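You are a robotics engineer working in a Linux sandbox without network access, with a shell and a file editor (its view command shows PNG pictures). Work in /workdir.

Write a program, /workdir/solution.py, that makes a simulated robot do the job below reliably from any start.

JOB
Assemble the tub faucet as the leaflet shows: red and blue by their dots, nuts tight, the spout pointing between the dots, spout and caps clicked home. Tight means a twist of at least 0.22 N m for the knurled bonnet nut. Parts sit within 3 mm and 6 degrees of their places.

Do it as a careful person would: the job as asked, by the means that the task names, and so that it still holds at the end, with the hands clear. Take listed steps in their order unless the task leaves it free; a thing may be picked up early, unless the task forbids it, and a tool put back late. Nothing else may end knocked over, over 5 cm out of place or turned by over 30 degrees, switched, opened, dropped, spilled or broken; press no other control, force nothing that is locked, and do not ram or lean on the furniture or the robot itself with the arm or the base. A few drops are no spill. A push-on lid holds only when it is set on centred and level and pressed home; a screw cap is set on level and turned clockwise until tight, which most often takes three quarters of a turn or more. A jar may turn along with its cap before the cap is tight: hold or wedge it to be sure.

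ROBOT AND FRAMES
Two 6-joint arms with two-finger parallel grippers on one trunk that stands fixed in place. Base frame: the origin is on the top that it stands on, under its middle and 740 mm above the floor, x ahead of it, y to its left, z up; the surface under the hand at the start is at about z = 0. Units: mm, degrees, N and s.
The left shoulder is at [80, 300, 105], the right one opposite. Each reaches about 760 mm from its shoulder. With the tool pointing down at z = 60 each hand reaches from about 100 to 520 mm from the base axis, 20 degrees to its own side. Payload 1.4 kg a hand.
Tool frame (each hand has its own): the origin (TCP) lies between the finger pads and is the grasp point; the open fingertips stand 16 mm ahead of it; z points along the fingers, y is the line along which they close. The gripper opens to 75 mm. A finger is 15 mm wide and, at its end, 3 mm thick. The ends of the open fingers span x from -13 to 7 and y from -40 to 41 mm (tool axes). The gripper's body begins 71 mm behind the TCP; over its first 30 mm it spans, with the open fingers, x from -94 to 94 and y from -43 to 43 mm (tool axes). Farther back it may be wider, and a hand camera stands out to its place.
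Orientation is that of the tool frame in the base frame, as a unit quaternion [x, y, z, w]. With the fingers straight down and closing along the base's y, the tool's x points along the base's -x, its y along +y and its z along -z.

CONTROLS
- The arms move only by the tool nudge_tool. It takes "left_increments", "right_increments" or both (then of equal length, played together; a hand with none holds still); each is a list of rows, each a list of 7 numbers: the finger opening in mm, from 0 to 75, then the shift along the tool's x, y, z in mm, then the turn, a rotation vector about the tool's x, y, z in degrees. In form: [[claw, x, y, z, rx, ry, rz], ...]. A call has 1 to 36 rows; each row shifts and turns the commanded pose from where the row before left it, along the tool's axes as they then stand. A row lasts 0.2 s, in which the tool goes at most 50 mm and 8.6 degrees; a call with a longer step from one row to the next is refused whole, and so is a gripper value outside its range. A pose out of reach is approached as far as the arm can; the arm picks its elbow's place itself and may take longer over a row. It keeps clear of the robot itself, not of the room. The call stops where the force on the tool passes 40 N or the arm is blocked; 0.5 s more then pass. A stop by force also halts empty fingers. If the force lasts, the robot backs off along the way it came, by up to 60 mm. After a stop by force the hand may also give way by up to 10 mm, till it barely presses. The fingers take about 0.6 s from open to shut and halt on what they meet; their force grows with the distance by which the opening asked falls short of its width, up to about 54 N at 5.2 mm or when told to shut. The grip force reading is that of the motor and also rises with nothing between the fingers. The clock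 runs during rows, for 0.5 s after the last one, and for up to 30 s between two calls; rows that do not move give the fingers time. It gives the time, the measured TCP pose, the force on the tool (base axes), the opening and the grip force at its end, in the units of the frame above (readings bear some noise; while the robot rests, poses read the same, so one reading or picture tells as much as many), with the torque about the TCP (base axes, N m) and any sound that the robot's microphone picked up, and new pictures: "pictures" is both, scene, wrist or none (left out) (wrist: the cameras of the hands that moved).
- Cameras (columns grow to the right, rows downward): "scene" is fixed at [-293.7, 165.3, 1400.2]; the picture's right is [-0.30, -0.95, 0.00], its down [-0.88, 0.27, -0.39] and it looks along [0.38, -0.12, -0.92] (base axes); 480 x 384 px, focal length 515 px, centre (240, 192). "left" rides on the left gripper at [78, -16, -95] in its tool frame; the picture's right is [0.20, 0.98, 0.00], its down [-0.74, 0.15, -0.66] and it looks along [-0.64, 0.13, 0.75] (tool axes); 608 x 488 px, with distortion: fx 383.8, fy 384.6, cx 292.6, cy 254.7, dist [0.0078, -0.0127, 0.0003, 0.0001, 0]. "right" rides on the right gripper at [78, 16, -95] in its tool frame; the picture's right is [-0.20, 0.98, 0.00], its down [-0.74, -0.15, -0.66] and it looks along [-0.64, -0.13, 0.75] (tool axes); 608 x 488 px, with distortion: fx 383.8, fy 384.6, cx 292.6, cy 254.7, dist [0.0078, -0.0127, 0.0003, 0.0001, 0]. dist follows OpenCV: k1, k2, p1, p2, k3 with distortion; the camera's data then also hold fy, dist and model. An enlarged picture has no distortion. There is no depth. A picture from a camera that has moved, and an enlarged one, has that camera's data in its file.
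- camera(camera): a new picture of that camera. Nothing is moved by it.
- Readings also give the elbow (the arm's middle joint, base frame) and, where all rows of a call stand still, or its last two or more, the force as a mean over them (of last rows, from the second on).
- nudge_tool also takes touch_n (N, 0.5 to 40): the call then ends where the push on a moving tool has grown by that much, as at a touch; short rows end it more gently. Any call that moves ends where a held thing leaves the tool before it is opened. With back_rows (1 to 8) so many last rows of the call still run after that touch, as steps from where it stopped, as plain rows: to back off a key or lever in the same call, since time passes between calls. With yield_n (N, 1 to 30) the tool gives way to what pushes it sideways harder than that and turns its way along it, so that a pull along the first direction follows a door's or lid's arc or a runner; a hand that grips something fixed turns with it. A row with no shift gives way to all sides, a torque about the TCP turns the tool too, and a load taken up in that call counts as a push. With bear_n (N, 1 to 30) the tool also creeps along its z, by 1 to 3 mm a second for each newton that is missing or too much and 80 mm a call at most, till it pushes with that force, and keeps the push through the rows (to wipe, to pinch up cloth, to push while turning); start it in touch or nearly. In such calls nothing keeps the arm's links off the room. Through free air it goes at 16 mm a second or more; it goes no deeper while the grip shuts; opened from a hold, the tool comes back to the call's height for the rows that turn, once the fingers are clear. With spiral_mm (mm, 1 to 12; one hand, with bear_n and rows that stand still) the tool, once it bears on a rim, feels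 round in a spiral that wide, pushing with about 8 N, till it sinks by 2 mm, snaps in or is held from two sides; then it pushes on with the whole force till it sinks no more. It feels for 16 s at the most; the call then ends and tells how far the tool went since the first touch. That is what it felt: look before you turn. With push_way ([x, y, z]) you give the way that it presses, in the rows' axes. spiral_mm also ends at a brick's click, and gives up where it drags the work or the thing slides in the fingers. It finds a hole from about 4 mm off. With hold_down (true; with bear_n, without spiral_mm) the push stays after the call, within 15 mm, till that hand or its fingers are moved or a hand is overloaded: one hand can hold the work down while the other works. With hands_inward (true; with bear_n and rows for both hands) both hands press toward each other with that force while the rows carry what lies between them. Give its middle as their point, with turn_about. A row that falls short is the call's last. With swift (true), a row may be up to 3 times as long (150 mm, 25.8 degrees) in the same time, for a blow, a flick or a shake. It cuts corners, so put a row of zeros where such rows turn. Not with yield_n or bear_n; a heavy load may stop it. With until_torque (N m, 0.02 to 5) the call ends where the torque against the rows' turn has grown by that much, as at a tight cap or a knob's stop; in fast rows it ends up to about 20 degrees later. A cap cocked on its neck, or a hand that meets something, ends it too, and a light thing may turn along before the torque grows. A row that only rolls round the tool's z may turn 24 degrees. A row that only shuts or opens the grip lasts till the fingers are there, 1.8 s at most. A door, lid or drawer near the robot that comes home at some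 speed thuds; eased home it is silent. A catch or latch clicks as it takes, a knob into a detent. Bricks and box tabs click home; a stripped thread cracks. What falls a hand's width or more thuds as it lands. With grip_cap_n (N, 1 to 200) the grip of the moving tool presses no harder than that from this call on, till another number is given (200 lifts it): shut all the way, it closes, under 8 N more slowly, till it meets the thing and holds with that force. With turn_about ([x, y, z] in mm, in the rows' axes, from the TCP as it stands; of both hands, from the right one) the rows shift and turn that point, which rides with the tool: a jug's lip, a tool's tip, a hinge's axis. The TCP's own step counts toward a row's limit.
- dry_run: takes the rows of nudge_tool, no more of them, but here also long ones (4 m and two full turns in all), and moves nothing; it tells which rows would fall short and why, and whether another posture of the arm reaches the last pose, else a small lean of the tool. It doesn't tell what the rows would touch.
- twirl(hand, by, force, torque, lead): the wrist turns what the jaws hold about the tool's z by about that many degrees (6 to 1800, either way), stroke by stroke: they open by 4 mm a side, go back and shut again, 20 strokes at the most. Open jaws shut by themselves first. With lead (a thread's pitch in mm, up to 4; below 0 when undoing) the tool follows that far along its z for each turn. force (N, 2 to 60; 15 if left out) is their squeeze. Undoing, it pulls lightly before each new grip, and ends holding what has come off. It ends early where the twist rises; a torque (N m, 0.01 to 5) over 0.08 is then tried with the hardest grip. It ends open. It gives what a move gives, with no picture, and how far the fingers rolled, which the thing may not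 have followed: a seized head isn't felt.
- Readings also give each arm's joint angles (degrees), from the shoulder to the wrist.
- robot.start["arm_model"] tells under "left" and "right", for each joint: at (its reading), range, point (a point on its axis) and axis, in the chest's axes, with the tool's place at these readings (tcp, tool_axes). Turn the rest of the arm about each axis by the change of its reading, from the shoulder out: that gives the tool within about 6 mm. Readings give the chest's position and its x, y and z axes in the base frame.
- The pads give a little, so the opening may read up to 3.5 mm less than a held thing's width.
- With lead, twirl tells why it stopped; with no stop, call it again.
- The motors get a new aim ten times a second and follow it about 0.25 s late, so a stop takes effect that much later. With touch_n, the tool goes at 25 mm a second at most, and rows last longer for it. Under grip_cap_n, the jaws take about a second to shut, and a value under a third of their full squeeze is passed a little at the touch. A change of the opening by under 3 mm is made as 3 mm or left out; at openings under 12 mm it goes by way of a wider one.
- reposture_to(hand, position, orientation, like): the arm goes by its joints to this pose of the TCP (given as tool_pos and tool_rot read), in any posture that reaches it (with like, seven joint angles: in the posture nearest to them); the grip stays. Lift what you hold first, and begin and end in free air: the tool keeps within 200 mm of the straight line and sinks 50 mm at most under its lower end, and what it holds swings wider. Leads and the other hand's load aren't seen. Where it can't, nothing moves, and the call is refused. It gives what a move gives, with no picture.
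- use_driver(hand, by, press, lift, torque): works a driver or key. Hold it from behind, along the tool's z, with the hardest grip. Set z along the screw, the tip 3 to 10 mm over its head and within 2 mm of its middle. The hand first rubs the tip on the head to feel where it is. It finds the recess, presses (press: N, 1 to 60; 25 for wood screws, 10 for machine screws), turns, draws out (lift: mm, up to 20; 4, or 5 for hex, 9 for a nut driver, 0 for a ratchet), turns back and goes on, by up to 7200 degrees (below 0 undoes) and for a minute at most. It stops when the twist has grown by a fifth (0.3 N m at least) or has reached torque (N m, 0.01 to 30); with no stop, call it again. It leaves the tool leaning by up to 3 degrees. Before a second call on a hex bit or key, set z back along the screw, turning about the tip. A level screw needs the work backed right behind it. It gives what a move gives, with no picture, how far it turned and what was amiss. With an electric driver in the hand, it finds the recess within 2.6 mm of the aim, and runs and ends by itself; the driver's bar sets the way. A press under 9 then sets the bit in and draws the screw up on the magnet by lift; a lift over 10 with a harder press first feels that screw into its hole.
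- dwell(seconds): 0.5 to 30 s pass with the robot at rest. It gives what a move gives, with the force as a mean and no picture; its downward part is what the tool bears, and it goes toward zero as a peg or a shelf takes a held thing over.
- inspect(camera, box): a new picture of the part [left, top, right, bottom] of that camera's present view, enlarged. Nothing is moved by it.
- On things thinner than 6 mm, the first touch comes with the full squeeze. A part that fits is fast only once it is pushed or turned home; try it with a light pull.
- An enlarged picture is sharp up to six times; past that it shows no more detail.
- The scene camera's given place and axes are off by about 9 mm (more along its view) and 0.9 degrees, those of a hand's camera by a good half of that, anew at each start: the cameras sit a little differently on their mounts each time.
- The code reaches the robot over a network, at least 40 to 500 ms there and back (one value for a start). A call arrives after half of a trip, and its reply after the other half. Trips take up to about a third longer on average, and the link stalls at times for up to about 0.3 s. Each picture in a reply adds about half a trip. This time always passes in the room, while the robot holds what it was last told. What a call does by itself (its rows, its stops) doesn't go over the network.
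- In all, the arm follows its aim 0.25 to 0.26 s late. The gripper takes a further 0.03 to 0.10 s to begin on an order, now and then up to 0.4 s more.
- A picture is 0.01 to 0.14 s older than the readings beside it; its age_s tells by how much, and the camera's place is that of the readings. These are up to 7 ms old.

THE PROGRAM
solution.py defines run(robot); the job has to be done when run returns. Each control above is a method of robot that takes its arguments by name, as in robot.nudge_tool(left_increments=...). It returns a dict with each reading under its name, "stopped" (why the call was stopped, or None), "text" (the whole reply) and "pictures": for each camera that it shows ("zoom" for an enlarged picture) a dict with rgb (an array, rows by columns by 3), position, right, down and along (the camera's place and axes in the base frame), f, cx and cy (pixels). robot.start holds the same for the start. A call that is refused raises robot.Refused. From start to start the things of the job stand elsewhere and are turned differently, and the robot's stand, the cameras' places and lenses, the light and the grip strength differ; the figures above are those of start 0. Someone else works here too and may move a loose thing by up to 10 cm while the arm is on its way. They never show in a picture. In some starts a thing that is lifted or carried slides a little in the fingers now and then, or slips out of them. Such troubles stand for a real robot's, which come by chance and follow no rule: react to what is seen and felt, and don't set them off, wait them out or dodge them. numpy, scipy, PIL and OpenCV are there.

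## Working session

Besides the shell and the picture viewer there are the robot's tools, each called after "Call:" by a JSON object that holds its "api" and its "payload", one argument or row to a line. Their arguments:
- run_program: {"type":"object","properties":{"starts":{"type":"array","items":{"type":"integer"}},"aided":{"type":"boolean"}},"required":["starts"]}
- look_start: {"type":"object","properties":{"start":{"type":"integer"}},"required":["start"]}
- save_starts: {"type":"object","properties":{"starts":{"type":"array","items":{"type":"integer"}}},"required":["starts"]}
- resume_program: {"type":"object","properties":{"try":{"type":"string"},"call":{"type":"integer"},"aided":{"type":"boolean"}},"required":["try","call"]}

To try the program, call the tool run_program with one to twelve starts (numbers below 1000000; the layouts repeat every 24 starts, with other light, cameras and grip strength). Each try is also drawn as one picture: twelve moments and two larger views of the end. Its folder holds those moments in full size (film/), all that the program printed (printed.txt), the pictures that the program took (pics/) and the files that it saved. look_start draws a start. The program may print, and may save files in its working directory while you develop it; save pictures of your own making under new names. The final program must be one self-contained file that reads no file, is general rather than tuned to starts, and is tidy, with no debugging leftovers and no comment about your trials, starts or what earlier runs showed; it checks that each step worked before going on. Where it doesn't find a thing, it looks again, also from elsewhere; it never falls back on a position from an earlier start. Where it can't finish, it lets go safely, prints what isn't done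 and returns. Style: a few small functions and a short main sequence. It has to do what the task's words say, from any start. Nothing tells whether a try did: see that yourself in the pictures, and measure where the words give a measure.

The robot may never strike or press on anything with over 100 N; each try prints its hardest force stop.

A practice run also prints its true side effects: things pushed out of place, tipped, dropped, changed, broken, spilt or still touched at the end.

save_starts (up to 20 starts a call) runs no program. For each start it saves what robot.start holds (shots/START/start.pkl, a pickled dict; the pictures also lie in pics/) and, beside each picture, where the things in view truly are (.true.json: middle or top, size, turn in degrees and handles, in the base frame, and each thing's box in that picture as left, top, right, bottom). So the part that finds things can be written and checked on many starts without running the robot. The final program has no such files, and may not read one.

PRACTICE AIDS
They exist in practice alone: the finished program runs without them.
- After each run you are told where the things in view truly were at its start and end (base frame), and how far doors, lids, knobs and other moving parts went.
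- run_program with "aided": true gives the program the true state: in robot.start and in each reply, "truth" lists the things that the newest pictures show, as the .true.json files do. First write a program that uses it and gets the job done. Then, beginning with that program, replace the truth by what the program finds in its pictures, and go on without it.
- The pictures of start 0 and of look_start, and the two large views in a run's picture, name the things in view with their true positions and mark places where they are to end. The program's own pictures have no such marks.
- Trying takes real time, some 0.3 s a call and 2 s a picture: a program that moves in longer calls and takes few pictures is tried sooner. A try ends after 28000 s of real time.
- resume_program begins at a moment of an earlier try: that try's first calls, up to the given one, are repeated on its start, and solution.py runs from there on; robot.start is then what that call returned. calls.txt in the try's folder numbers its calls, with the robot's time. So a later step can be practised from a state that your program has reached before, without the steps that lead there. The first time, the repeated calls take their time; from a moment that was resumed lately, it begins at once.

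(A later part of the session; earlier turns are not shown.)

```bash
cd /workdir && cat src/65_search.py src/67_carry.py
```

```text
# ---------------------------------------------------------------- looking for things


def assign(bench, things, views, within=True):
    """Gives each of these round parts its own place, so that they fit the views best on the whole."""
    shares = {level: hue_shares(views, level) for level in {thing.level for thing in things}}
    allowed, places, seen, options = bench.bare(*things) & within, [], {}, {}
    for row, thing in enumerate(things):
        if (thing.kind, thing.hues) not in seen:
            seen[thing.kind, thing.hues] = sightings(thing, shares[thing.level], views, allowed)
        for rated, pose in seen[thing.kind, thing.hues]:
            column = next((k for k, place in enumerate(places) if norm(place - middle(pose)) < 28), len(places))
            places[column:column + 1] = [middle(pose)]
            options[row, column] = best([(rated, pose), options.get((row, column), (0.0, None))])
    worth = np.full((len(things), len(places) + len(things)), 0.08)
    for cell, (rated, _) in options.items():
        worth[cell] = max(rated, 0.08)
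    for thing, cell in zip(things, zip(*linear_sum_assignment(np.sqrt(worth), maximize=True))):
        thing.rated, thing.pose = options[cell] if worth[cell] > 0.08 else (0.0, None)


def find_spout(bench, views, within=True):
    """Finds the holder and the spout on it."""
    holder, spout = bench.holder, bench.spout
    rated, pose = find_board(holder, views, bench.bare(holder, spout, *bench.loose()) & within)
    if holder.pose is None or rated > 0.2:
        holder.rated, holder.pose = rated, pose
    seat = holder.pose @ shift(SEAT)
    near = nearest_views(views, apply(seat, (0, -60, 80)), 5)
    spout.rated, spout.pose = best([settle(spout, seat @ spin(2, turn), near, (3, 2, 1.5, 1)) for turn in range(-9, 10, 3)])


def spout_pegs(bench):
    return goal_of(bench, bench.spout), bench.holder.pose @ shift(SEAT)


def search_pegs(bench):
    """Looks for the spout on the post or on its holder; it may have swung round there, and then tips forward a little."""
    spout, holder, seat, found = bench.spout, bench.holder, goal_of(bench, bench.spout), []
    if is_near(spout.last, seat):
        with keeping_off(bench, *spout_solids(spout.last)):
            views = look_at(bench, apply(spout.last, (0, -40, 60)), 4, 270, 50)
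    else:
        with keeping_off(bench, drum(holder.pose, 190, 140)):
            views = [view for far in (290, 400) for view in look_at(bench, holder.pose[:3, 3] + 60 * UP, 3, far)]
        find_spout(bench, views, around(holder.pose[:3, 3], 260))
        seat, found = holder.pose @ shift(SEAT), [(spout.rated + 0.06, spout.pose)]
    guesses = seat @ spin(2, np.arange(0, 360, 4.0)) @ shift(1.5 * UP) @ spin(0, 4)
    return best(found + [settle(spout, guess, views, (4, 2.5, 1.5, 1), (1.5, 1.5, 1, 2, 2, 3)) for guess in guesses])


def search_fallen(bench):
    """Looks for the spout on all that lies round the place where it was."""
    spout, place = bench.spout, apply(bench.spout.last, SPOUT_CENTRE) * [1, 1, 0]
    known = bench.blocks(spout, bench.plate, bench.holder)
    with keeping_off(bench, drum(shift(place), 200, 140)):
        views = leave_out(look_at(bench, place, 3, 370) + look_at(bench, place, 3, 370, 35), known, 6)
        _, pose = settle_fallen(spout, chrome_poses(views, bench.table & around(place, 280)), views)
        views = views[::2] + leave_out(look_at(bench, apply(pose, SPOUT_CENTRE), 4, 290, 35), known, 6)
    rated, pose = settle_fallen(spout, [pose], views)
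    return rated - 0.03, pose


def search_spout(bench):
    spout = bench.spout
    found = search_pegs(bench) if any(is_near(spout.last, peg) for peg in spout_pegs(bench)) else (-1.0, None)
    spout.rated, pose = found if found[0] > 0.25 else best([found, search_fallen(bench)])
    spout.fallen = all(norm((pose - peg)[:3, 3]) > 15 for peg in spout_pegs(bench))
    spout.pose = pose if spout.rated > 0.17 else None


def find_all(bench, views):
    bench.plate.rated, bench.plate.pose = find_board(bench.plate, views, bench.bare(*bench.things))
    redness = dot_redness(bench.plate.pose, views)
    bench.valves = dict(zip(("red", "blue") if redness[0] > redness[1] else ("blue", "red"), (-VALVE, VALVE)))
    find_spout(bench, views)
    assign(bench, bench.loose(), views)


def take_stock(bench, views, spots):
    for arm in bench.arms:
        arm.tint = table_tint([view for view in views if view.arm is arm])
    for view in views:
        view.hues = hues(view)
    bench.table = table_top(views)
    if (spots[:, 2] > DECK + 15).sum() > 25:
        foot, width = leaflet_pose(spots)
        bench.fixed.append(block(foot @ shift((0, LEAFLET[1] / 2, 0)), (width,) + LEAFLET[1:]))
    find_all(bench, views)


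def look_closer(bench):
    """Close pictures of the holder, the plate and all doubtful parts; till then the spout may be anywhere on its holder."""
    with keeping_off(bench, drum(bench.holder.pose, 105, 140)):
        views = look_at(bench, bench.holder.pose[:3, 3] + 95 * UP, 3, 290)
        for arm in bench.arms:
            views += study_plate(bench, arm)
        doubtful = [middle(thing.pose) for thing in bench.loose() if 0 < thing.rated < 0.25]
        for place in sorted(doubtful, key=lambda place: place[1]):
            if sum(norm(view.eye - place) < 330 for view in nearest_views(views, place)) < 2:
                views += look_at(bench, place, 2)
    return views


def find_things(bench):
    views = survey(bench.arms)
    take_stock(bench, views, bench.calibration.begin(views))
    for view in look_closer(bench):
        bench.calibration.add(view)
    bench.calibration.solve((0.4, 0.2, 0.12, 0.08))
    find_all(bench, bench.calibration.views)
    if any(thing.pose is None for thing in bench.loose()):
        assign(bench, bench.loose(), bench.calibration.views + sweep(bench))


def find_plate_again(bench):
    """Looks whether the plate has been moved, with all that is on it."""
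    plate, on_it = bench.plate, [thing for thing in bench.parts if thing.mounted and thing.pose is not None]
    views = look_at(bench, apply(plate.pose, (0, 0, DECK)), 3, 370)
    kept = settle(plate, plate.pose, views)
    rated, pose = best([kept, find_board(plate, views, bench.bare(plate, *on_it) & around(middle(plate.pose), 320))])
    pose = pose @ spin(2, 180 * (pose[:3, 0] @ plate.pose[:3, 0] < 0))
    if rated > 0.25 and norm(step_between(plate.pose, pose)) > 3:
        for thing in on_it + [plate]:
            thing.pose = pose @ inv(plate.pose) @ thing.pose
    bench.doubt = False


def sweep(bench):
    """Close pictures of the whole table."""
    places = [(x, y, 0) for y in (-500, -250, 0, 250, 500) for x in (130, 380, 630)]
    return [view for place in places if (bench.bare() & around(np.array(place), 60)).any()
            for view in look_at(bench, np.array(place), 2, 300)]


def leave_out(views, blocks, margin=2.0):
    """Leaves out of these pictures the pixels that look at one of the blocks."""
    for view in views:
        rays = view.rays(np.indices(view.room.shape[::-1]).T[::4, ::4])
        for frame, half, radius in blocks:
            faces = np.outer((-1, 1), half + (radius, radius, 0) + margin) - apply(frame, view.eye)
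            depths = faces[:, None, None] / (rays @ frame[:3, :3].T + 1e-9)
            hit = depths.max(0).min(-1) > np.maximum(depths.min(0).max(-1), 0)
            view.hues[cv2.resize(np.uint8(hit), view.room.shape[::-1]) > 0] = 0
        view.room = view.hues > 0
    return views


def on_boards(bench, thing, views):
    """How well a part fits at the free places of the plate and the holder near where it was."""
    places = np.vstack([apply(board.pose, np.mgrid[-x / 2:x / 2:9, -y / 2:y / 2:9, top:top + 1].reshape(3, -1).T)
                        for board in (bench.plate, bench.holder) for x, y, top in [BOARDS[board.kind]]])
    free = np.min([distance(solid, places + 8 * UP) for solid in bench.blocks(thing)], 0) > 7
    near = norm(places - middle(thing.last) * [1, 1, 0], axis=1) < 220
    return [settle(thing, shift(place), nearest_views(views, place, 4), (6, 4, 2.5, 1.5)) for place in places[free & near]]


def leads(bench, thing):
    """Yields lists of places where a lost part may be: near where it was, on the boards, under the deck, anywhere."""
    views = []
    if thing.last is not None:
        for reach in (130, 260):
            views += look_at(bench, middle(thing.last) * [1, 1, 0], 3, 180 + reach)
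            yield sightings(thing, hue_shares(views, thing.level), views, bench.bare(thing) & around(middle(thing.last), reach))
        yield on_boards(bench, thing, views)
        for place in apply(bench.plate.pose, list(itertools.product((-90, 90), (-55, 55), [5]))):
            low = leave_out(look_at(bench, place, 3, 290, 45), [deck(bench.plate.pose)])
            yield sightings(thing, hue_shares(low, thing.level), low, bench.bare(thing, under_deck=True) & around(place, 120))
    assign(bench, bench.loose(), views + sweep(bench))
    yield [(thing.rated, thing.pose)]


def examine(bench, thing, lead):
    """Tells from enlarged pictures whether the part is at a place, and which way up it lies there."""
    place, level = apply(lead, thing.centre), underside(thing, lead)
    shape, thing.pose = np.vstack([thing.shape] + IN_KNOB * (thing.kind == "knob")), lead
    del bench.eyes[1:]
    views = look_at(bench, place, 4, 230, 45, enlarged=True)
    views = leave_out(views, [deck(bench.plate.pose)]) if level < 10 else views

    def matched(guess):
        pose, agreement = fit(shape, guess, views, (4, 4, 0.8, 0, 0, 6), (6, 4, 2.5, 1.5), shift(place))
        for k, view in enumerate(views):
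            agreement[k] = fit(shape, pose, [view], (2, 2, 3, 0, 0, 0), (3, 2, 1.2, 0.8), view.pose)[1]
        return rating(agreement) * np.sqrt(agreement[:, 1].sum()), rating(agreement), pose

    for turns, aside in ((np.arange(0, 360, 72), 5), (np.arange(0, 360, 20), 1.5)):
        feet = np.r_[place[:2], level] + aside * spin(2, turns)[:, :3, 0]
        guesses = np.vstack([resting(thing, feet, turns, tilt) for tilt in TILTS.get(thing.kind, (0, 90, 180))])
        _, thing.rated, seen = best([matched(guess) for guess in guesses])
        place = apply(seen, thing.centre)
    thing.pose = seen if thing.rated > (0.14 if thing.kind in ("knob", "cover") else 0.22) else None


def search_round(bench, thing):
    tried = []
    for found in leads(bench, thing):
        fresh = [lead for lead in found if lead[0] > 0.1 and not any(is_near(lead[1], other, 15) for other in tried)]
        if fresh:
            thing.rated, lead = best(fresh)
            tried.append(lead)
            if thing.kind != "cartridge":
                examine(bench, thing, lead)
            elif thing.rated > 0.15:
                thing.pose = lead
        if thing.pose is not None:
            place = apply(thing.pose, thing.centre)
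            thing.covered = place[2] < FEET and distance(deck(bench.plate.pose), np.r_[place[:2], FEET]) < thing.radius
            return


def search(bench, thing):
    """Looks for a part that is not where it was."""
    if thing is bench.spout:
        search_spout(bench)
    else:
        search_round(bench, thing)
    if thing.pose is None:
        raise Trouble(f"the {thing.name} is not to be found")
# ---------------------------------------------------------------- taking and setting down


def see_round(arm):
    """Measures in the hand's own picture how a round part lies in the fingers."""
    thing, view, found = arm.held, look(arm), []
    pads = view.tcp @ shift((2, 0, 6))
    view.room = hand_mask(view, 3, loaded=False)
    for drop, tilt, aside in itertools.product((0, 5, 10, 15), (0, -10, 10), (0, -6, 6, -12, 12)):
        guess = shift(-drop * UP) @ pads @ shift((aside, 0, 0)) @ spin(1, tilt) @ inv(pads) @ view.tcp @ thing.hold
        pose, agreement = fit(thing.shape, guess, [view], (2.5, 1.5, 2.5, 1, 3, 1), (4, 2.5, 1.5, 1, 0.7), pads)
        found.append((rating(agreement) + 0.07 * (drop == tilt == aside == 0) - 0.03 * bool(aside), inv(view.tcp) @ pose))
    thing.rated, hold = best(found)
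    thing.hold = hold if thing.rated > 0.2 else thing.hold
    view.load = apply(thing.hold, thing.shape[:, :3])
    view.room = hand_mask(view, 3)
    return [view]


def see_spout(bench, arm):
    """Measures how the spout lies in the fingers. It hides their own camera's view, so the other hand looks."""
    spout, pose, found = arm.held, arm.tcp() @ arm.held.hold, []
    pads = arm.tcp() @ shift((2, 0, 6))
    del bench.eyes[1:]
    views = look_at(bench, apply(pose, (0, -30, 30)), 4, 260, 58)
    park(bench, arm.other)
    for drop, tilt in itertools.product((0, 8, 16), (0, -7, 7, -14, 14, -21, 21)):
        guess = shift(-drop * UP) @ pads @ spin(1, tilt) @ inv(pads) @ pose
        rated, seen = settle(spout, guess, views, (8, 5, 3, 2, 1.5, 1), [5] * 6 if spout.fallen else (4, 4, 4, 3, 2, 2))
        found.append((rated + 0.05 * (drop == tilt == 0), inv(arm.tcp()) @ seen))
    spout.rated, hold = best(found)
    spout.hold = hold if spout.rated > 0.22 else spout.hold
    return views if spout.rated > 0.22 else []


def see_hold(bench, arm):
    """Measures how the held part lies in the fingers, where it may have slid or turned; returns the pictures."""
    check_hold(arm)
    return see_spout(bench, arm) if arm.holds_spout() else see_round(arm)


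def check_hold(arm):
    thing = arm.held
    if not is_gripped(arm, thing):
        thing.lose(arm.tcp() @ thing.hold)
        arm.held = None
        raise Trouble(f"the {thing.name} is not in the fingers")


def confirm(bench, thing, view):
    """Fits a part anew from close by; a loose one is lost if it is not seen there, or better seen beside."""
    if thing is bench.spout:
        asides, rivals, limits = 4 * HEADINGS[::6, :3, 0], [0.16], ((4, 2.5, 1.5, 1), (4, 4, 1.5, 0, 0, 0.7))
    else:
        asides, rivals, limits = 8 * HEADINGS[::5, :3, 0], [0.08], ()
    if thing.covered:
        leave_out([view], [deck(bench.plate.pose)])
    rated, pose = best([settle(thing, shift(aside) @ thing.pose, [view], *limits) for aside in (np.zeros(3), *asides)])
    if thing in bench.loose() and not is_tipped(pose):
        seen = sightings(thing, hue_shares([view], thing.level), [view], bench.bare(thing) & around(middle(pose), 45))
        rivals += [other for other, place in seen if norm(middle(place) - middle(pose)) > 6]
    if rated >= max(rivals):
        thing.pose = pose
    elif not thing.mounted:
        thing.lose(thing.pose)
        raise Trouble(f"the {thing.name} is no longer where it was")


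def choose(bench, thing, goal):
    """The arm and the grip to take a part with, and where to set it down on its way to the goal, if at all."""
    options = [] if is_tipped(thing.pose) and thing.kind in KINDS else choices(bench, thing, goal, rise_to(thing))
    if thing in bench.loose() and (not options or options[0][0] > 22):
        options += [option for arm in bench.arms for option in odd_choices(bench, arm, thing)]
        options.sort(key=lambda option: option[0])
    for margin, count in ((5, 40), (1, 200)):
        for _, arm, way, rest in options[:count]:
            park(bench, arm.other)
            pose = thing.pose @ way
            if arm.reaches(backed_off(pose, rise_over(thing), exit_for(thing, thing.pose)), pose, margin):
                return arm, way, rest
    raise Trouble(f"no hand gets hold of the {thing.name}")


def squared(hold):
    """The hold of a lying part once the fingers have turned it parallel to themselves."""
    turn = Rotation.align_vectors([hold[:3, 2] * [1, 0, 1]], [hold[:3, 2]])[0].as_rotvec(degrees=True)
    hold = shift((2, 0, 10)) @ twist(np.r_[0, 0, 0, turn]) @ shift((-2, 0, -10)) @ hold
    return shift((0, -hold[1, 3], 0)) @ hold


def take(bench, arm, thing, way):
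    """Shuts the fingers on a part with this grip."""
    way_out, pads = exit_for(thing, thing.pose), (2, 0, 10)
    arm.opening = gap_for(thing)
    go(bench, arm, backed_off(thing.pose @ way, rise_over(thing), way_out))
    confirm(bench, thing, look(arm))
    with contextlib.suppress(Short):
        glide(arm, backed_off(thing.pose @ way, 2, way_out))
    with contextlib.suppress(Short):
        trim(arm, thing.pose @ way, pads, 0.6)
    if norm(apply(arm.tcp(), pads) - apply(thing.pose @ way, pads)) > 6:
        raise Trouble(f"the fingers do not get round the {thing.name}")
    with contextlib.suppress(Short):
        grip(arm, 0.0)
    hold, tipped = inv(arm.tcp()) @ thing.pose, is_tipped(thing.pose) and thing.kind in KINDS
    thing.suspect = tipped and thing.kind != "cartridge" or np.isinf(leverage(thing, way))
    thing.hold, thing.pose, arm.held = squared(hold) if tipped else hold, None, thing
    check_hold(arm)


def lift(arm):
    """Lifts a part that has just been taken; the spout is first set upright, or it would jam on its peg."""
    thing, pose = arm.held, arm.tcp() @ arm.held.hold
    if arm.holds_spout() and not thing.fallen:
        pose = upright(pose)
        glide(arm, shift(3 * UP) @ pose @ inv(thing.hold))
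    glide(arm, backed_off(pose @ inv(thing.hold), rise_over(thing), exit_for(thing, pose)), 8)
    thing.covered = False
    check_hold(arm)


def turned(thing, poses):
    """These poses of a part, and all that are as good."""
    return (np.reshape(poses, (-1, 1, 4, 4)) @ (HEADINGS[:1] if thing.kind == "spout" else HEADINGS)).reshape(-1, 4, 4)


def best_seat(bench, arm, rise, seats, costs=0.0):
    """Of these poses of the held part, the one that suits the arm best; None if it gets to none."""
    thing = arm.held
    if len(seats):
        costs = costs + effort(arm, seats @ inv(thing.hold), rise, gap_for(thing), bench.blocks(), exit_for(thing, seats[0]), 4.0)
    return seats[costs.argmin()] if len(seats) and np.isfinite(costs).any() else None


def rest_for(bench, arm, rest):
    """The held part's pose on this rest if the arm gets there, else on another one."""
    thing, rise = arm.held, rise_over(arm.held)
    others = rests(bench, thing, goal_of(bench, thing))
    for poses in (others,) if rest is None else (rest, others):
        seat = best_seat(bench, arm, rise, turned(thing, poses))
        if seat is not None:
            return seat
    seat = None if thing is bench.spout else best_seat(bench, arm, rise, *tilted_rests(bench, thing, others[:, :3, 3]))
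    if seat is None:
        raise Trouble(f"there is no place to set the {thing.name} down")
    return seat


def let_go(arm, pose):
    thing = arm.held
    relax(arm)
    grip(arm, gap_for(thing))
    thing.pose, arm.held = pose, None
    hooked = thing.kind == "spout" and abs(thing.hold[1, 0]) < 0.7
    glide(arm, backed_off(arm.tcp(), 38 if thing.kind == "spout" else 25, sideways if hooked else exit_for(thing, pose)))


def set_down(bench, arm, rest):
    """Sets the held part down; unless it is sure to stay as it is put, it has to be looked for again."""
    thing, seat = arm.held, rest_for(bench, arm, rest)
    if thing is bench.spout:
        seat = thread(bench, arm, seat)
        glide(arm, shift(4.5 * UP) @ seat @ inv(thing.hold), 4)
    else:
        go(bench, arm, backed_off(seat @ inv(thing.hold), rise_over(thing), slanting))
        see_hold(bench, arm)
        glide(arm, backed_off(seat @ inv(thing.hold), 12))
        glide(arm, backed_off(seat @ inv(thing.hold), -1))
        seat = shift((middle(arm.tcp() @ thing.hold) - middle(seat)) * [1, 1, 0]) @ seat
    let_go(arm, seat)
    if thing is bench.spout or thing.suspect or seat[2, 2] < 0.995:
        thing.lose(seat)


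def swing(bench, spout):
    """Swings the spout round on its holder's peg, as far toward an arm as that arm can take it."""
    ways, found = grips(spout)[0][:, 0], []
    for arm in bench.arms:
        x, y, _ = apply(inv(spout.pose), BASE[arm.hand])
        turns = spin(2, np.linspace(0, np.clip(np.degrees(np.arctan2(x, -y)), -40, 40), 16))
        costs = effort(arm, spout.pose @ turns[:, None] @ ways, rise_over(spout), gap_for(spout), bench.blocks(spout))
        gains = np.arange(len(turns))[:, None] - np.maximum.accumulate(costs)
        last, way = np.unravel_index(gains.argmax(), gains.shape)
        found.append((gains.max(), arm, ways[way], turns[:last + 1]))
    gain, arm, way, turns = best(found)
    if gain > 0:
        take(bench, arm, spout, way)
        arc = arm.tcp() @ spout.hold @ turns
        follow(arm, arm.joints_for(shift(UP) @ arc @ inv(spout.hold)))
        let_go(arm, arc[-1])
        spout.lose(arc[-1])
        search(bench, spout)


def is_far_out(bench, thing, goal):
    """True for a spout on its holder that no hand gets a good hold of."""
    if thing is not bench.spout or thing.fallen or is_near(thing.pose, goal):
        return False
    return min([np.inf] + [option[0] for option in choices(bench, thing, goal, rise_to(thing))]) > 35


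def fetch(bench, thing, goal):
    """Gets a part into a hand that can bring it to its goal; returns that arm and the part's pose there."""
    for _ in range(5):
        arm, rest = next((arm for arm in bench.arms if arm.held), None), None
        if arm is None:
            if thing.pose is None:
                search(bench, thing)
            if is_far_out(bench, thing, goal):
                swing(bench, thing)
            arm, way, rest = choose(bench, thing, goal)
            take(bench, arm, thing, way)
            lift(arm)
        if thing is not bench.spout:
            see_hold(bench, arm)
        seat = best_seat(bench, arm, rise_to(thing), turned(thing, goal))
        if rest is None and seat is not None and not thing.suspect:
            return arm, seat
        set_down(bench, arm, rest)
    raise Trouble(f"no hand can bring the {thing.name} to its place")
```

```bash
cd /workdir && cat src/70_job.py src/80_main.py; cat exp_spoutdrop.py
```

```text
# ---------------------------------------------------------------- putting the parts on

# For each part: the height of its seat and of its peg's top, and how deep in the part the peg meets its hole.
FITS = {"cartridge": (50, RIM, 0), "nut": (62, 131, 17), "cover": (DECK, 131, 38), "knob": (87, 131, 0), "cap": (123, 131, 0),
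        "flange": (DECK, POST_TOP, 0), "spout": (57, POST_TOP, 0), "button": (169, 177.5, 0)}
TIGHT, SLIDING, CLICKING = ("cartridge", "knob"), ("nut", "cover", "flange"), ("cap", "spout", "button")
TRIES = ((0, 0), (2.5, 0), (-2.5, 0), (0, 2.5), (0, -2.5), (5, 0), (-5, 0), (3, 3), (-3, -3), (3, -3), (-3, 3))
ASIDE = np.vstack([np.zeros(3)] + [far * HEADINGS[::2, :3, 0] for far in (10, 20, 32, 45)])


def rise_to(thing):
    """How far above its seat a part is brought."""
    low, top, _ = FITS[thing.kind]
    return top - low + 16.0


def goal_of(bench, thing):
    low = FITS[thing.kind][0]
    if thing.kind == "button":
        return bench.spout.pose @ shift((*PIN, low - FITS["spout"][0]))
    return bench.plate.pose @ shift((bench.valves[thing.colour], 0, low) if thing.colour else (*POST, low))


def peg_of(thing):
    """The edges of what a part goes on, in the frame of the part's goal."""
    def above(kind, lowest):
        shape = SHAPES[kind] + np.r_[0, 0, FITS[kind][0], np.zeros(11)]
        return shape[shape[:, 2] > lowest]

    if thing.kind == "button":
        shape = above("spout", 163) - np.r_[PIN, np.zeros(12)]
        shape = shape[norm(shape[:, :2], axis=1) < 8]
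    elif thing.kind in ("flange", "spout"):
        shape = post((0, 0))
    elif thing.kind == "cartridge":
        shape = valve((0, 0))
    else:
        shape = above("cartridge", {"nut": RIM, "cover": 80, "knob": 87, "cap": 123}[thing.kind])
    return shape - np.r_[0, 0, FITS[thing.kind][0], np.zeros(11)]


def lookout(bench, arm, seat, peg):
    """The tool pose over a seat from which the camera sees the top of the peg past the held part."""
    (view,), thing = see_round(arm), arm.held
    poses = shift(ASIDE + rise_to(thing) * UP) @ seat @ inv(thing.hold)
    top = apply(seat, peg[peg[:, 2] > peg[:, 2].max() - 12, :3][::5])
    hidden = 1 - view.shows(view.project(apply(view.tcp @ inv(poses), np.vstack([top + 5 * UP, top])))).mean(1)
    costs = effort(arm, shift(-8 * UP) @ poses, 8, gap_for(thing), bench.blocks()) / 4 + norm(ASIDE, axis=1) / 10 + 25 * hidden
    return poses[costs.argmin()]


def hover(bench, arm, seat, peg):
    """Holds the part over its peg; returns pictures that show both."""
    thing = arm.held
    for _ in range(3):
        before = thing.hold
        go(bench, arm, shift(rise_to(thing) * UP) @ seat @ inv(before) if arm.holds_spout() else lookout(bench, arm, seat, peg))
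        views = see_hold(bench, arm)
        if norm(step_between(before, thing.hold)[3:]) < 5:
            break
    return views


def sight(bench, arm, seat):
    """Returns the held part's seat as pictures of its peg show it; from one picture, the peg's height is taken as known."""
    thing, peg, found = arm.held, peg_of(arm.held), []
    views, wobble = hover(bench, arm, seat, peg), 2.5 * (thing.kind == "nut")
    for x, y in ((0, 0), (4, 0), (-4, 0), (0, 4), (0, -4)):
        freedom = (2, 2, 2 if len(views) > 1 else 0.7, wobble, wobble, 0)
        pose, agreement = fit(peg, shift((x, y, 0)) @ seat, views, freedom, (4, 2.5, 1.5, 1, 0.7))
        found.append((rating(agreement) + 0.07 * (x == y == 0), pose))
    rated, seen = best(found)
    if rated < 0.2 and sum(outline(peg, seat, view)[3].sum() for view in views) > 15 and not thing.doubted:
        thing.doubted = bench.doubt = True
        raise Trouble(f"the peg for the {thing.name} is not seen")
    top = (0, 0, FITS[thing.kind][1] - FITS[thing.kind][0])
    return shift((apply(seen, top) - apply(seat, top)) * [1, 1, len(views) > 1] * (rated > 0.25)) @ seat


def height_over(arm, seat):
    return (arm.tcp() @ arm.held.hold)[2, 3] - seat[2, 3]


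def depth_in(arm, seat):
    """How far the held part is on its peg; what the hand gives under its push is left out."""
    low, top, hollow = FITS[arm.held.kind]
    return top - low - hollow - height_over(arm, seat) - 0.12 * arm.force


def is_beside(arm, seat):
    """True if the held part's mouth is too far off the peg's axis to be on it."""
    return not is_near(arm.tcp() @ arm.held.hold @ shift(FITS[arm.held.kind][2] * UP), seat, 7)


def enter(bench, arm, seat):
    """Tries to bring the held part onto its peg; True if it is well on it."""
    thing, (low, top, hollow) = arm.held, FITS[arm.held.kind]
    mouth, entry = apply(thing.hold, (0, 0, hollow)), top - low - hollow
    forces = (7, 12, 17, 22, 27) if thing.kind in TIGHT else (7,) if np.isfinite(leverage(thing, inv(thing.hold))) else ()

    def at(height):
        return shift(height * UP) @ seat @ inv(thing.hold)

    if height_over(arm, seat) > entry + 7:
        glide(arm, at(height_over(arm, seat)))
    glide(arm, at(entry + 5))
    trim(arm, at(entry + 3.5), mouth, 1.5)
    for depth in (1, 6) if forces else (1, 6, 8, 10):
        creep(arm, at(entry - depth), mouth)
    for force in forces:
        if depth_in(arm, seat) > 3.5 or thing.clicked or (force > 7 and depth_in(arm, seat) < 1):
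            break
        bear(arm, at(height_over(arm, seat) - 1.5), mouth, -force * UP)
    if arm.force > 14 and not thing.clicked:
        bear(arm, at(height_over(arm, seat)), mouth, -6 * UP)
    if arm.holds_spout() and depth_in(arm, seat) > 3.5 and not thing.clicked:
        see_hold(bench, arm)
    return thing.clicked or depth_in(arm, seat) > 3.5 and not is_beside(arm, seat)


def thread(bench, arm, seat):
    """Brings the held part onto its peg, feeling round for it if need be; returns the seat that it has found."""
    thing, seat = arm.held, sight(bench, arm, seat)
    ahead = unit((arm.tcp() @ arm.mount - seat)[:3, 3] * [1, 1, 0])
    for forth, aside in TRIES:
        tried = shift(forth * ahead + aside * np.cross(UP, ahead)) @ seat
        if enter(bench, arm, tried):
            return tried
        glide(arm, shift((depth_in(arm, tried) + 9) * UP) @ arm.tcp())
        see_hold(bench, arm)
    bench.doubt, thing.suspect = True, thing is not bench.spout
    raise Trouble(f"the {thing.name} does not go onto its peg")


def push_home(arm, seat):
    """Pushes the held part down its peg, ever harder where it sticks, till it clicks or stands firm on its seat."""
    thing, force, firm = arm.held, 6.0, 0
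    mouth, pose = apply(thing.hold, (0, 0, FITS[thing.kind][2])), seat @ inv(thing.hold)
    way = unit(seat[:3, 3] - apply(pose, (2, 0, 6))) if thing.kind == "spout" else -UP
    if thing.kind in SLIDING:
        glide(arm, pose, 4)
    if thing.kind == "spout":
        glide(arm, shift(min(5, height_over(arm, seat)) * UP) @ pose, 4)
        trim(arm, shift(height_over(arm, seat) * UP) @ pose, mouth)
    for count in range(40):
        before, wiggle = height_over(arm, seat), 4.0 * (force > 30) * spin(2, 135 * count)[:3, 0]
        bear(arm, shift((before - 1.5) * UP) @ pose, mouth, force * way + wiggle)
        height = height_over(arm, seat)
        firm += height < 2.5 and thing.kind not in CLICKING
        if thing.clicked or firm and (thing.kind in SLIDING or firm > 2 or height < -3):
            return
        stuck = firm or before - height < 1.0
        hardest = stuck and (arm.force > 34 or force > 50)
        if hardest and abs(height) < 5 and thing.kind not in CLICKING:
            return
        if hardest or is_beside(arm, seat) or height < -5 - 0.3 * arm.force:
            break
        force += 4.5 * bool(stuck)
    thing.suspect = thing.kind != "spout"
    raise Trouble(f"the {thing.name} does not go home")


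def on_peg(thing, goal, views):
    """How well the views show a part on its peg, and how far above its seat."""
    found = []
    for height in (0, 4, 8, 13, 20, 28, 36):
        pose, agreement = fit(thing.shape, shift(height * UP) @ goal, views, (2, 2, 1.5, 0, 0, 0), (3, 2, 1.5, 1))
        rated = rating(agreement) * min(hue_match(thing, pose, views) / 0.3, 1)
        found.append((rated + 0.06 * (height == 0), pose[2, 3] - goal[2, 3]))
    return best(found)


def find_on_peg(bench, thing, goal):
    """Looks from the side whether a part has stayed on its peg."""
    thing.pose = thing.last if thing.pose is None else thing.pose
    rated, height = on_peg(thing, goal, look_at(bench, apply(goal, (0, 0, thing.height / 2)), 3, 230, 50))
    thing.pose, thing.mounted = shift(height * UP) @ goal, True
    if rated < 0.2:
        thing.lose(goal)


def put_on(bench, thing):
    """Puts a part on its peg and pushes it home; one that is on but not home is gripped anew."""
    goal, held = goal_of(bench, thing), any(arm.held for arm in bench.arms)
    if thing.clicked:
        return
    if thing.mounted or thing.kind in KINDS and thing.pose is None and not held and thing.last is not None and is_near(thing.last, goal):
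        find_on_peg(bench, thing, goal)
    again, seat = thing.mounted, goal
    if again and thing.kind not in CLICKING and thing.pose[2, 3] < goal[2, 3] + 2.2:
        return
    if again:
        arm, way, _ = choose(bench, thing, goal)
        take(bench, arm, thing, way)
    else:
        arm, seat = fetch(bench, thing, goal)
        seat = thread(bench, arm, seat)
    if not thing.clicked:
        push_home(arm, seat)
    if not thing.clicked:
        check_hold(arm)
    thing.mounted = True
    let_go(arm, goal)
    if not thing.clicked and not again:
        rated, height = on_peg(thing, goal, [look(arm)])
        if rated < 0.2 or height > 3.5:
            raise Trouble(f"the {thing.name} is not seen on its seat")


def stroke_for(bench, nut):
    """The arm and the tool poses, in clockwise order and 5 degrees apart, of the longest turn that the nut can be given."""
    (poses, costs), found = grips(nut), []
    for arm in bench.arms:
        free = effort(arm, nut.pose @ poses, 12, gap_for(nut), bench.blocks()) < 11
        for row, first in zip(*np.nonzero(free & ~np.roll(free, -1, 1))):
            count = min(15, free[row, (first - np.arange(len(HEADINGS))) % len(HEADINGS)].argmin())
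            found.append((count - 3 * costs[row], arm, nut.pose @ spin(2, -np.arange(0, 12 * count - 11, 5.0)) @ poses[row, first]))
    if not found:
        raise Trouble(f"no hand can turn the {nut.name}")
    return best(found)[1:]


def screw(arm, nut, poses):
    """Grips the nut and turns it through these poses; returns how far it went if it came to a stop, else None."""
    trim(arm, poses[0], apply(inv(poses[0]) @ nut.pose, (0, 0, HOLDS["nut"][1])), 1.0, 2)
    grip(arm, 0.0)
    if not is_gripped(arm, nut):
        raise Trouble(f"the fingers have missed the {nut.name}")
    for first in range(1, len(poses), 3):
        follow(arm, arm.joints_for(poses[first:first + 3]))
        nut.turned += 5 * len(poses[first:first + 3])
        if abs(arm.torque) > 0.32:
            return 5 * first


def tighten(bench, nut):
    """Turns a nut stroke by stroke, till it also stands against a fresh grip."""
    (arm, stroke), stopped = stroke_for(bench, nut), False
    arm.opening = gap_for(nut)
    go(bench, arm, shift(12 * UP) @ stroke[0])
    glide(arm, stroke[0])
    while nut.turned < 2500:
        poses = shift(-min(nut.turned / 270, 4) * UP) @ stroke
        stop = screw(arm, nut, poses)
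        relax(arm)
        grip(arm, gap_for(nut))
        if stopped and stop is not None and stop < 30:
            return glide(arm, shift(15 * UP) @ arm.tcp())
        stopped = stop is not None
        reached = norm(step_between(poses, arm.tcp())[:, 3:], axis=1).argmin()
        follow(arm, arm.joints_for(poses[reached::-1]))
    raise Trouble(f"the {nut.name} does not get tight")
# ---------------------------------------------------------------- the job


def back_off(bench, arm):
    """After a trouble: leaves a part that is on its peg there, and lifts the hand and what else it holds clear."""
    arm.resync()
    thing = arm.held
    rise = 30.0 * (clearance(arm, arm.q[None], hand_balls(arm.hand, arm.width), bench.blocks(), 40.0)[0] < 35)
    if thing and not thing.clicked and not is_gripped(arm, thing):
        thing.lose(arm.tcp() @ thing.hold)
        arm.held = None
    if arm.held:
        goal, pose = goal_of(bench, thing), arm.tcp() @ thing.hold
        thing.mounted = thing.clicked or thing.kind not in CLICKING and is_near(pose, goal, 10) and depth_in(arm, goal) > 3.5
        if thing.mounted:
            return let_go(arm, shift(max(height_over(arm, goal), 0) * (not thing.clicked) * UP) @ goal)
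        rise = rise_to(thing) - height_over(arm, goal) if is_near(pose, goal, 25) else max(rise, 60 - underside(thing, pose))
    elif arm.opening == 0:
        grip(arm, float(np.clip(arm.width + 20, 40, 75)))
    if rise > 0:
        glide(arm, shift(rise * UP) @ arm.tcp())


def attempt(bench, step, *things):
    """Tries a step till it has worked; False if it won't."""
    for count in range(7):
        try:
            if bench.doubt or count == 3 and step is not find_things:
                find_plate_again(bench)
            step(bench, *things)
            return True
        except (Trouble, bench.robot.Refused) as trouble:
            print("trouble:", trouble)
        for arm in bench.arms:
            with contextlib.suppress(Trouble, bench.robot.Refused):
                back_off(bench, arm)
    return False


def retire(bench):
    """Sets down what a hand still holds, and takes both hands clear."""
    for arm in bench.arms:
        if arm.held:
            set_down(bench, arm, None)
    for arm in sorted(bench.arms, key=lambda arm: arm.tcp()[2, 3]):
        park(bench, arm)


def run(robot):
    bench = Bench(robot)
    steps = [("find the parts", find_things)]
    for thing in bench.parts:
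        steps.append((f"put the {thing.name} on", put_on, thing))
        steps += [(f"tighten the {thing.name}", tighten, thing)] * (thing.kind == "nut")
    while steps and attempt(bench, *steps[0][1:]):
        steps.pop(0)
    attempt(bench, retire)
    print("Not done: " + ", ".join(step[0] for step in steps) if steps else "The faucet is assembled.")
class Drop(Exception): pass
def drop_spout(b):
    global follow
    th=b.spout;rng=np.random.default_rng(int(abs(b.plate.pose[0,3])));goal=goal_of(b,th)
    if is_far_out(b,th,goal): swing(b,th)
    a,way,rest=choose(b,th,goal);take(b,a,th,way);lift(a);f=follow;u=rng.uniform(.3,.8)
    def cut(arm,path): f(arm,path[:max(1,int(u*len(path)))]);raise Drop
    follow=cut
    try: go(b,a,shift(rise_to(th)*UP)@(goal if rest is None else rest)@inv(th.hold))
    except Drop: pass
    follow=f;was=a.tcp()@th.hold;grip(a,a.width+9);a.held=None;th.lose(was);grip(a,61.);glide(a,shift(30*UP)@a.tcp())
    b.robot.camera(camera='scene');log('DROP',round(u,2),'from',centre_of(th,was),'->',near_truth(b.robot,'spout',was[:3,3]));save(b,'dropped');return was
def _run(robot):
    b=Bench(robot);attempt(b,find_things);was=drop_spout(b);c=centre_of(b.spout,was)*[1,1,0]
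    V=look_at(b,c,3,370)+look_at(b,c,2,370,35);t=near_truth(b.robot,'spout',c)
    if t: V+=look_at(b,np.array(t[0]),3,290,35)
    for k,v in enumerate(V): keep(f'fall{k}',v,v.arm,last=was)
    log('TRUE',near_truth(b.robot,'spout',c));attempt(b,retire)
```

```bash
cd /workdir && cat dev.py && cat tmp/ed.py && cat tmp/h1.py && cat tmp/tr.sh tmp/l.sh
```

```text
import pickle,time,os,traceback,resource,builtins
np.set_printoptions(precision=1,suppress=True,linewidth=200)
def log(*a): builtins.print(*a,file=open('log.txt','a'))
def print(*a): log('##',*a);builtins.print(*a) if 'rouble' not in str(a[0]) else None
class Spy:
    def __init__(s,r): s.r=r;s.start=r.start;s.Refused=r.Refused;s.n=0;s.truth={};s.now=[];s.t=0;s.see(r.start)
    def see(s,o):
        s.t=o.get('time',s.t)
        if o.get('truth'): s.now=o['truth']
        for t in o.get('truth') or []: s.truth[(t['name'],tuple(t['centre']))]=t
    def __getattr__(s,k):
        def f(**kw):
            try: o=getattr(s.r,k)(**kw)
            except s.Refused as e: log('   ! REFUSED',s.n,k,e);raise
            s.n+=1;s.see(o)
            odd=[l for l in o['text'].split('\n') if not l.startswith(('stops so far','left_','right_','time','chest','taken','left joints','right joints')) and 'every row is in' not in l]
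            if odd: log('   !',s.n,k,str(odd)[:260])
            return o
        return f
KIND={'valve cartridge':'cartridge','valve cover':'cover','crystal knob':'knob','spout flange':'flange','knurled bonnet nut':'nut','index cap':'cap','diverter button':'button','arched spout':'spout','spout holder':'holder','faucet deck plate':'plate'}
def state(a,tag,want=None):
    r=a.reply;T=a.tcp();P=T@a.held.hold if a.held else T
    log(f'  [{a.robot.n}] {tag}',P[:3,3],'' if want is None else f'miss {P[:3,3]-want[:3,3]}','F',r[a.hand+'_wrist_force'],r[a.hand+'_wrist_torque'][2],'w',a.width)
def near_truth(rb,kind,p,pool=None):
    c=[t for t in (pool or rb.now) if KIND.get(t['name'])==kind]
    if not c: return None
    t=min(c,key=lambda t:norm(np.array(t['centre'])-p));return t['centre'],t['foot_top_z'],t['tilt'],t['yaw']
def tilt_of(P): return round(float(np.degrees(np.arccos(np.clip(P[2,2],-1,1)))),1)
def yaw_of(P): return round(float(np.degrees(np.arctan2(P[1,0],P[0,0]))),1)
def plain(o): return {k:v for k,v in vars(o).items() if k not in('robot','other','held','reply','shape')}
def save(b,tag):
    rb=b.robot
    pickle.dump((rb.n,b.calibration.guess,[plain(a) for a in b.arms],[plain(t) for t in b.things],{k:getattr(b,k) for k in('fixed','table','valves','eyes','doubt')},[a.held and b.things.index(a.held) for a in b.arms]),open(f'{tag}.pkl','wb'));log('SAVED',tag,rb.n,'t',rb.t,'cpu',round(time.process_time()),'MB',resource.getrusage(0).ru_maxrss//1024)
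def restore(rb,f):
    start=rb.start;rb.start=pickle.load(open('/workdir/shots/0/start.pkl','rb'));b=Bench(rb);rb.start=start
    rb.n,b.calibration.guess,A,T,D,H=pickle.load(open(f,'rb'));vars(b).update(D)
    for o,d in zip(b.arms+b.things,A+T): vars(o).update(d)
    for a,h in zip(b.arms,H): a.held=None if h is None else b.things[h]
    return b
def after(name):
    def deco(g):
        f=globals()[name]
        def w(*a,**k):
            r=f(*a,**k);g(r,*a,**k);return r
        globals()[name]=w
    return deco
def keep(tag,v,a,**k):
    d={x:y for x,y in vars(v).items() if x not in('arm','rgb','room','hues')};d['png']=cv2.imencode('.jpg',v.rgb,[1,97,cv2.IMWRITE_JPEG_SAMPLING_FACTOR,cv2.IMWRITE_JPEG_SAMPLING_FACTOR_444])[1];d.update(k);d['tint']=a.tint;d['truth']=a.robot.now
    os.makedirs('views',exist_ok=True);pickle.dump(d,open(f'views/{a.robot.n:04d}_{tag}.pkl','wb'))
def centre_of(th,P): return apply(P,(0,-57.5,60) if th.kind=='spout' else (0,0,getattr(th,'height',0)/2))
@after('see_hold')
def _(r,b,a):
    P=a.tcp()@a.held.hold;c=centre_of(a.held,P);t=near_truth(a.robot,a.held.kind,c)
    for k,v in enumerate(r): keep(f'hold{k or ""}_'+a.held.kind,v,v.arm,part=P,kind=a.held.kind)
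    log(f'  [{a.robot.n}] inhand {a.held.rated:.2f}',c,'tilt',tilt_of(P),'tcp in part',inv(a.held.hold)[2,3].round(1),'w',a.width,'' if t is None else f'err {c-t[0]} true tilt {t[2]}'+(f' yaw {yaw_of(P)} {t[3]}' if a.holds_spout() else ''))
@after('choose')
def _(r,b,th,goal): log(' plan',th.name,r[0].hand,'lean',np.degrees(np.arctan2(-r[1][2,0],-r[1][2,2])).round(),'at',th.pose[:3,3],'relay',None if r[2] is None else (r[2][:2,3],yaw_of(inv(goal)@r[2])))
@after('sight')
def _(r,b,a,seat): log('  sight',r[:3,3],'moved',(r-seat)[:2,3],'aside',((a.tcp()@a.held.hold)-seat)[:2,3],'rated',np.round(FITTED[-5:],2).tolist())
FITTED=[]
@after('fit')
def _(r,*a,**k): FITTED.append(rating(r[1]));del FITTED[:-5]
@after('enter')
def _(r,b,a,seat): state(a,f'enter {r} depth {depth_in(a,seat):.1f}',seat)
@after('bear')
def _(r,a,pose,pt,push): state(a,f'bear {norm(push):.0f}',pose@a.held.hold if a.held else pose)
@after('let_go')
def _(r,a,pose):
    v=look(a);th=[t for t in BENCH.things if t.pose is pose][0];keep('left_'+th.kind,v,a,part=pose,kind=th.kind)
    log('  left',th.kind,centre_of(th,pose),yaw_of(pose),'truth',near_truth(a.robot,th.kind,centre_of(th,pose)))
@after('stroke_for')
def _(r,*a): log(' stroke',r[0].hand,'lean',180-tilt_of(r[1][0]),'span',5*len(r[1])-5)
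@after('screw')
def _(r,a,nut,poses): log(f'  [{a.robot.n}] screw',r,nut.turned,'torque',a.torque,'most',max(TORQUES[:-1],default=0),'F',round(a.force),'w',a.width);TORQUES.clear()
TORQUES=[]
@after('follow')
def _(r,a,*x,**k):
    if a.opening==0 and not a.held: TORQUES.append(abs(a.torque))
_confirm=confirm
def confirm(b,th,v):
    old=th.pose;keep('rest_'+th.kind,v,v.arm,part=old,kind=th.kind)
    try: _confirm(b,th,v)
    finally:
        r,p=settle(th,old if th.pose is None else th.pose,[v]);p=p if th.pose is None else th.pose;c=centre_of(th,p);t=near_truth(b.robot,th.kind,c)
        log(f'  [{b.robot.n}] settle {r:.2f} moved',(p-old)[:3,3],yaw_of(inv(old)@p),'' if t is None else f'err {c-t[0]} yaw {yaw_of(p)} {t[3]}')
@after('on_peg')
def _(r,th,goal,V): log('  on_peg',len(V),np.round(r,2).tolist())
@after('search_spout')
def _(r,b): log('  spout NONE',b.spout.rated) if b.spout.pose is None else log('  on_post',round(b.spout.rated,2),centre_of(b.spout,b.spout.pose),yaw_of(b.spout.pose),tilt_of(b.spout.pose),near_truth(b.robot,'spout',centre_of(b.spout,b.spout.pose)))
def show(b,things):
    out=''
    for th in things:
        if th.pose is None: out+=f'{th.kind[:3]} NONE ';continue
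        c=centre_of(th,th.pose);t=near_truth(b.robot,th.kind,c,list(b.robot.truth.values()))
        out+=f'{th.kind[:3]} {th.rated:.2f}'+('' if t is None else f'/{norm((c-t[0])[:2]):.0f}')+' '
    log(' found',out.replace(' 0.',' .'))
@after('find_all')
def _(r,b,v): show(b,b.things)
@after('examine')
def _(r,b,th,lead):
    c=apply(lead,th.centre);log('  examine',round(th.rated,2),None if th.pose is None else (apply(th.pose,th.centre),tilt_of(th.pose)),'truth',near_truth(b.robot,th.kind,c))
@after('rest_for')
def _(r,b,a,rest): log('  rest',r[:3,3],'tilt',tilt_of(r),'tool',180-tilt_of(r@inv(a.held.hold)))
@after('search')
def _(r,b,th): show(b,[th])
@after('look_at')
def _(r,b,place,*a,**kw):
    log(f'  [{b.robot.n}] looked at',place,[v.arm.hand[0]+str(round(norm(v.eye-place))) for v in r])
    for k,v in enumerate(r): keep(f'look{k}',v,v.arm)
_attempt=attempt
def attempt(b,step,*things):
    global BENCH;BENCH=b;tag='_'.join([step.__name__]+[t.name.replace(' ','_') for t in things]);log('STEP',tag);TORQUES.clear()
    r=_attempt(b,step,*things);save(b,tag)
    if step is find_things: b.calibration.views.clear();b.calibration.marks.clear();b.calibration.matches.clear()
    return r
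_run=run
def run(robot):
    try: _run(Spy(robot))
    except Exception: log(traceback.format_exc());builtins.print('CRASH',traceback.format_exc()[-300:])
@after('lift')
def _(r,a):
    if a.holds_spout():
        a.robot.camera(camera='scene');P=a.tcp()@a.held.hold
        log('  lifted',centre_of(a.held,P),yaw_of(P),tilt_of(P),'w',a.width,near_truth(a.robot,'spout',P[:3,3]),near_truth(a.robot,'holder',P[:3,3]))
def sub(f,a,b):
    f='/workdir/'+f;s=open(f).read();assert s.count(a)==1,(f,a[:60],s.count(a));open(f,'w').write(s.replace(a,b))
def func(f,name,new):
    """replace top-level def/class `name` by new text"""
    import re
    f='/workdir/'+f;s=open(f).read();m=re.search(r'^(def|class) '+name+r'\b.*?(?=^\S|\Z)',s,re.S|re.M)
    m=re.search(r'^(?:def|class) '+name+r'\b[^\n]*\n(?:(?:[ \t][^\n]*)?\n)*',s,re.M);assert m,(f,name)
    open(f,'w').write((s[:m.start()]+(new.strip('\n')+'\n\n\n' if new.strip() else '')+s[m.end():]).rstrip('\n')+'\n')
exec(open('/workdir/tmp/base_dev.py').read())
for s in map(int,sys.argv[1:]):
    F=sorted(glob.glob(f'/workdir/runs/034_start{s}/views/*fall*'));V=[V2(f) for f in F];t=[t for t in V[0].truth if t['name']=='arched spout'][0];b=state_of('034',s,'dropped');th=b.spout;t0=time.time()
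    for v in V: v.room=hand_mask(v);v.hues=hues(v)
    leave_out(V,b.blocks(b.plate,b.holder),6)
    G=chrome_poses(V[:5],b.table&around(apply(th.last,SPOUT_CENTRE),280));t1=time.time()
    err=lambda P:(norm(apply(P,(0,-57.5,60))-t['centre']).round().item(),tilt_of(P)-t['tilt'])
    r,P=settle_fallen(th,G,V[:5]);t2=time.time();r2,P2=settle_fallen(th,[P],V[2:])
    print(s,norm((apply(th.last,SPOUT_CENTRE)-t['centre'])[:2]).round(),[err(g) for g in G[:4]],round(r,2),err(P),round(r2,2),err(P2),round(t1-t0,1),round(t2-t1,1),flush=True)
#!/bin/bash
for d in /workdir/runs/$1_start*; do echo "== ${d##*start}"; grep -h "##\|STEP\|leant\|Traceback" $d/log.txt | grep -B1 "##\|leant\|Traceback" | grep -v "^--\|retire\|assembled" | cut -c1-110 | uniq -c | sed 's/^ *1 / /; s/## trouble://'; done
#!/bin/bash
# l.sh run start from_pattern to_pattern [grep -v pattern]
sed -n "/$3/,/${4:-zzzz}/p" /workdir/runs/$1_start$2/log.txt | grep -v "SAVED\|${5:-zzzz}" | sed 's/  */ /g; s/\[ /[/g; s/ \]/]/g' | cut -c1-${W:-150}
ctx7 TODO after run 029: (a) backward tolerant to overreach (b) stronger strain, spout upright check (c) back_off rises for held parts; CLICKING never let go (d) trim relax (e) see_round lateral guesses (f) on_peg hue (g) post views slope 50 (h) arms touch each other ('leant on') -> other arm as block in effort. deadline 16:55
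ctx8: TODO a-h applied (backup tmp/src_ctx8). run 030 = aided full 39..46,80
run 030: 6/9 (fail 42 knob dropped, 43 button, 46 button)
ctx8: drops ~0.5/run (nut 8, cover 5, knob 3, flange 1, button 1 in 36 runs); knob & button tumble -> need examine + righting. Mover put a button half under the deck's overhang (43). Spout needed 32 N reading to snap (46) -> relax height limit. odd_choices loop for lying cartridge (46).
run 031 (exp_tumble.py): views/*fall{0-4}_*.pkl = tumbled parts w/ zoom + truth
```

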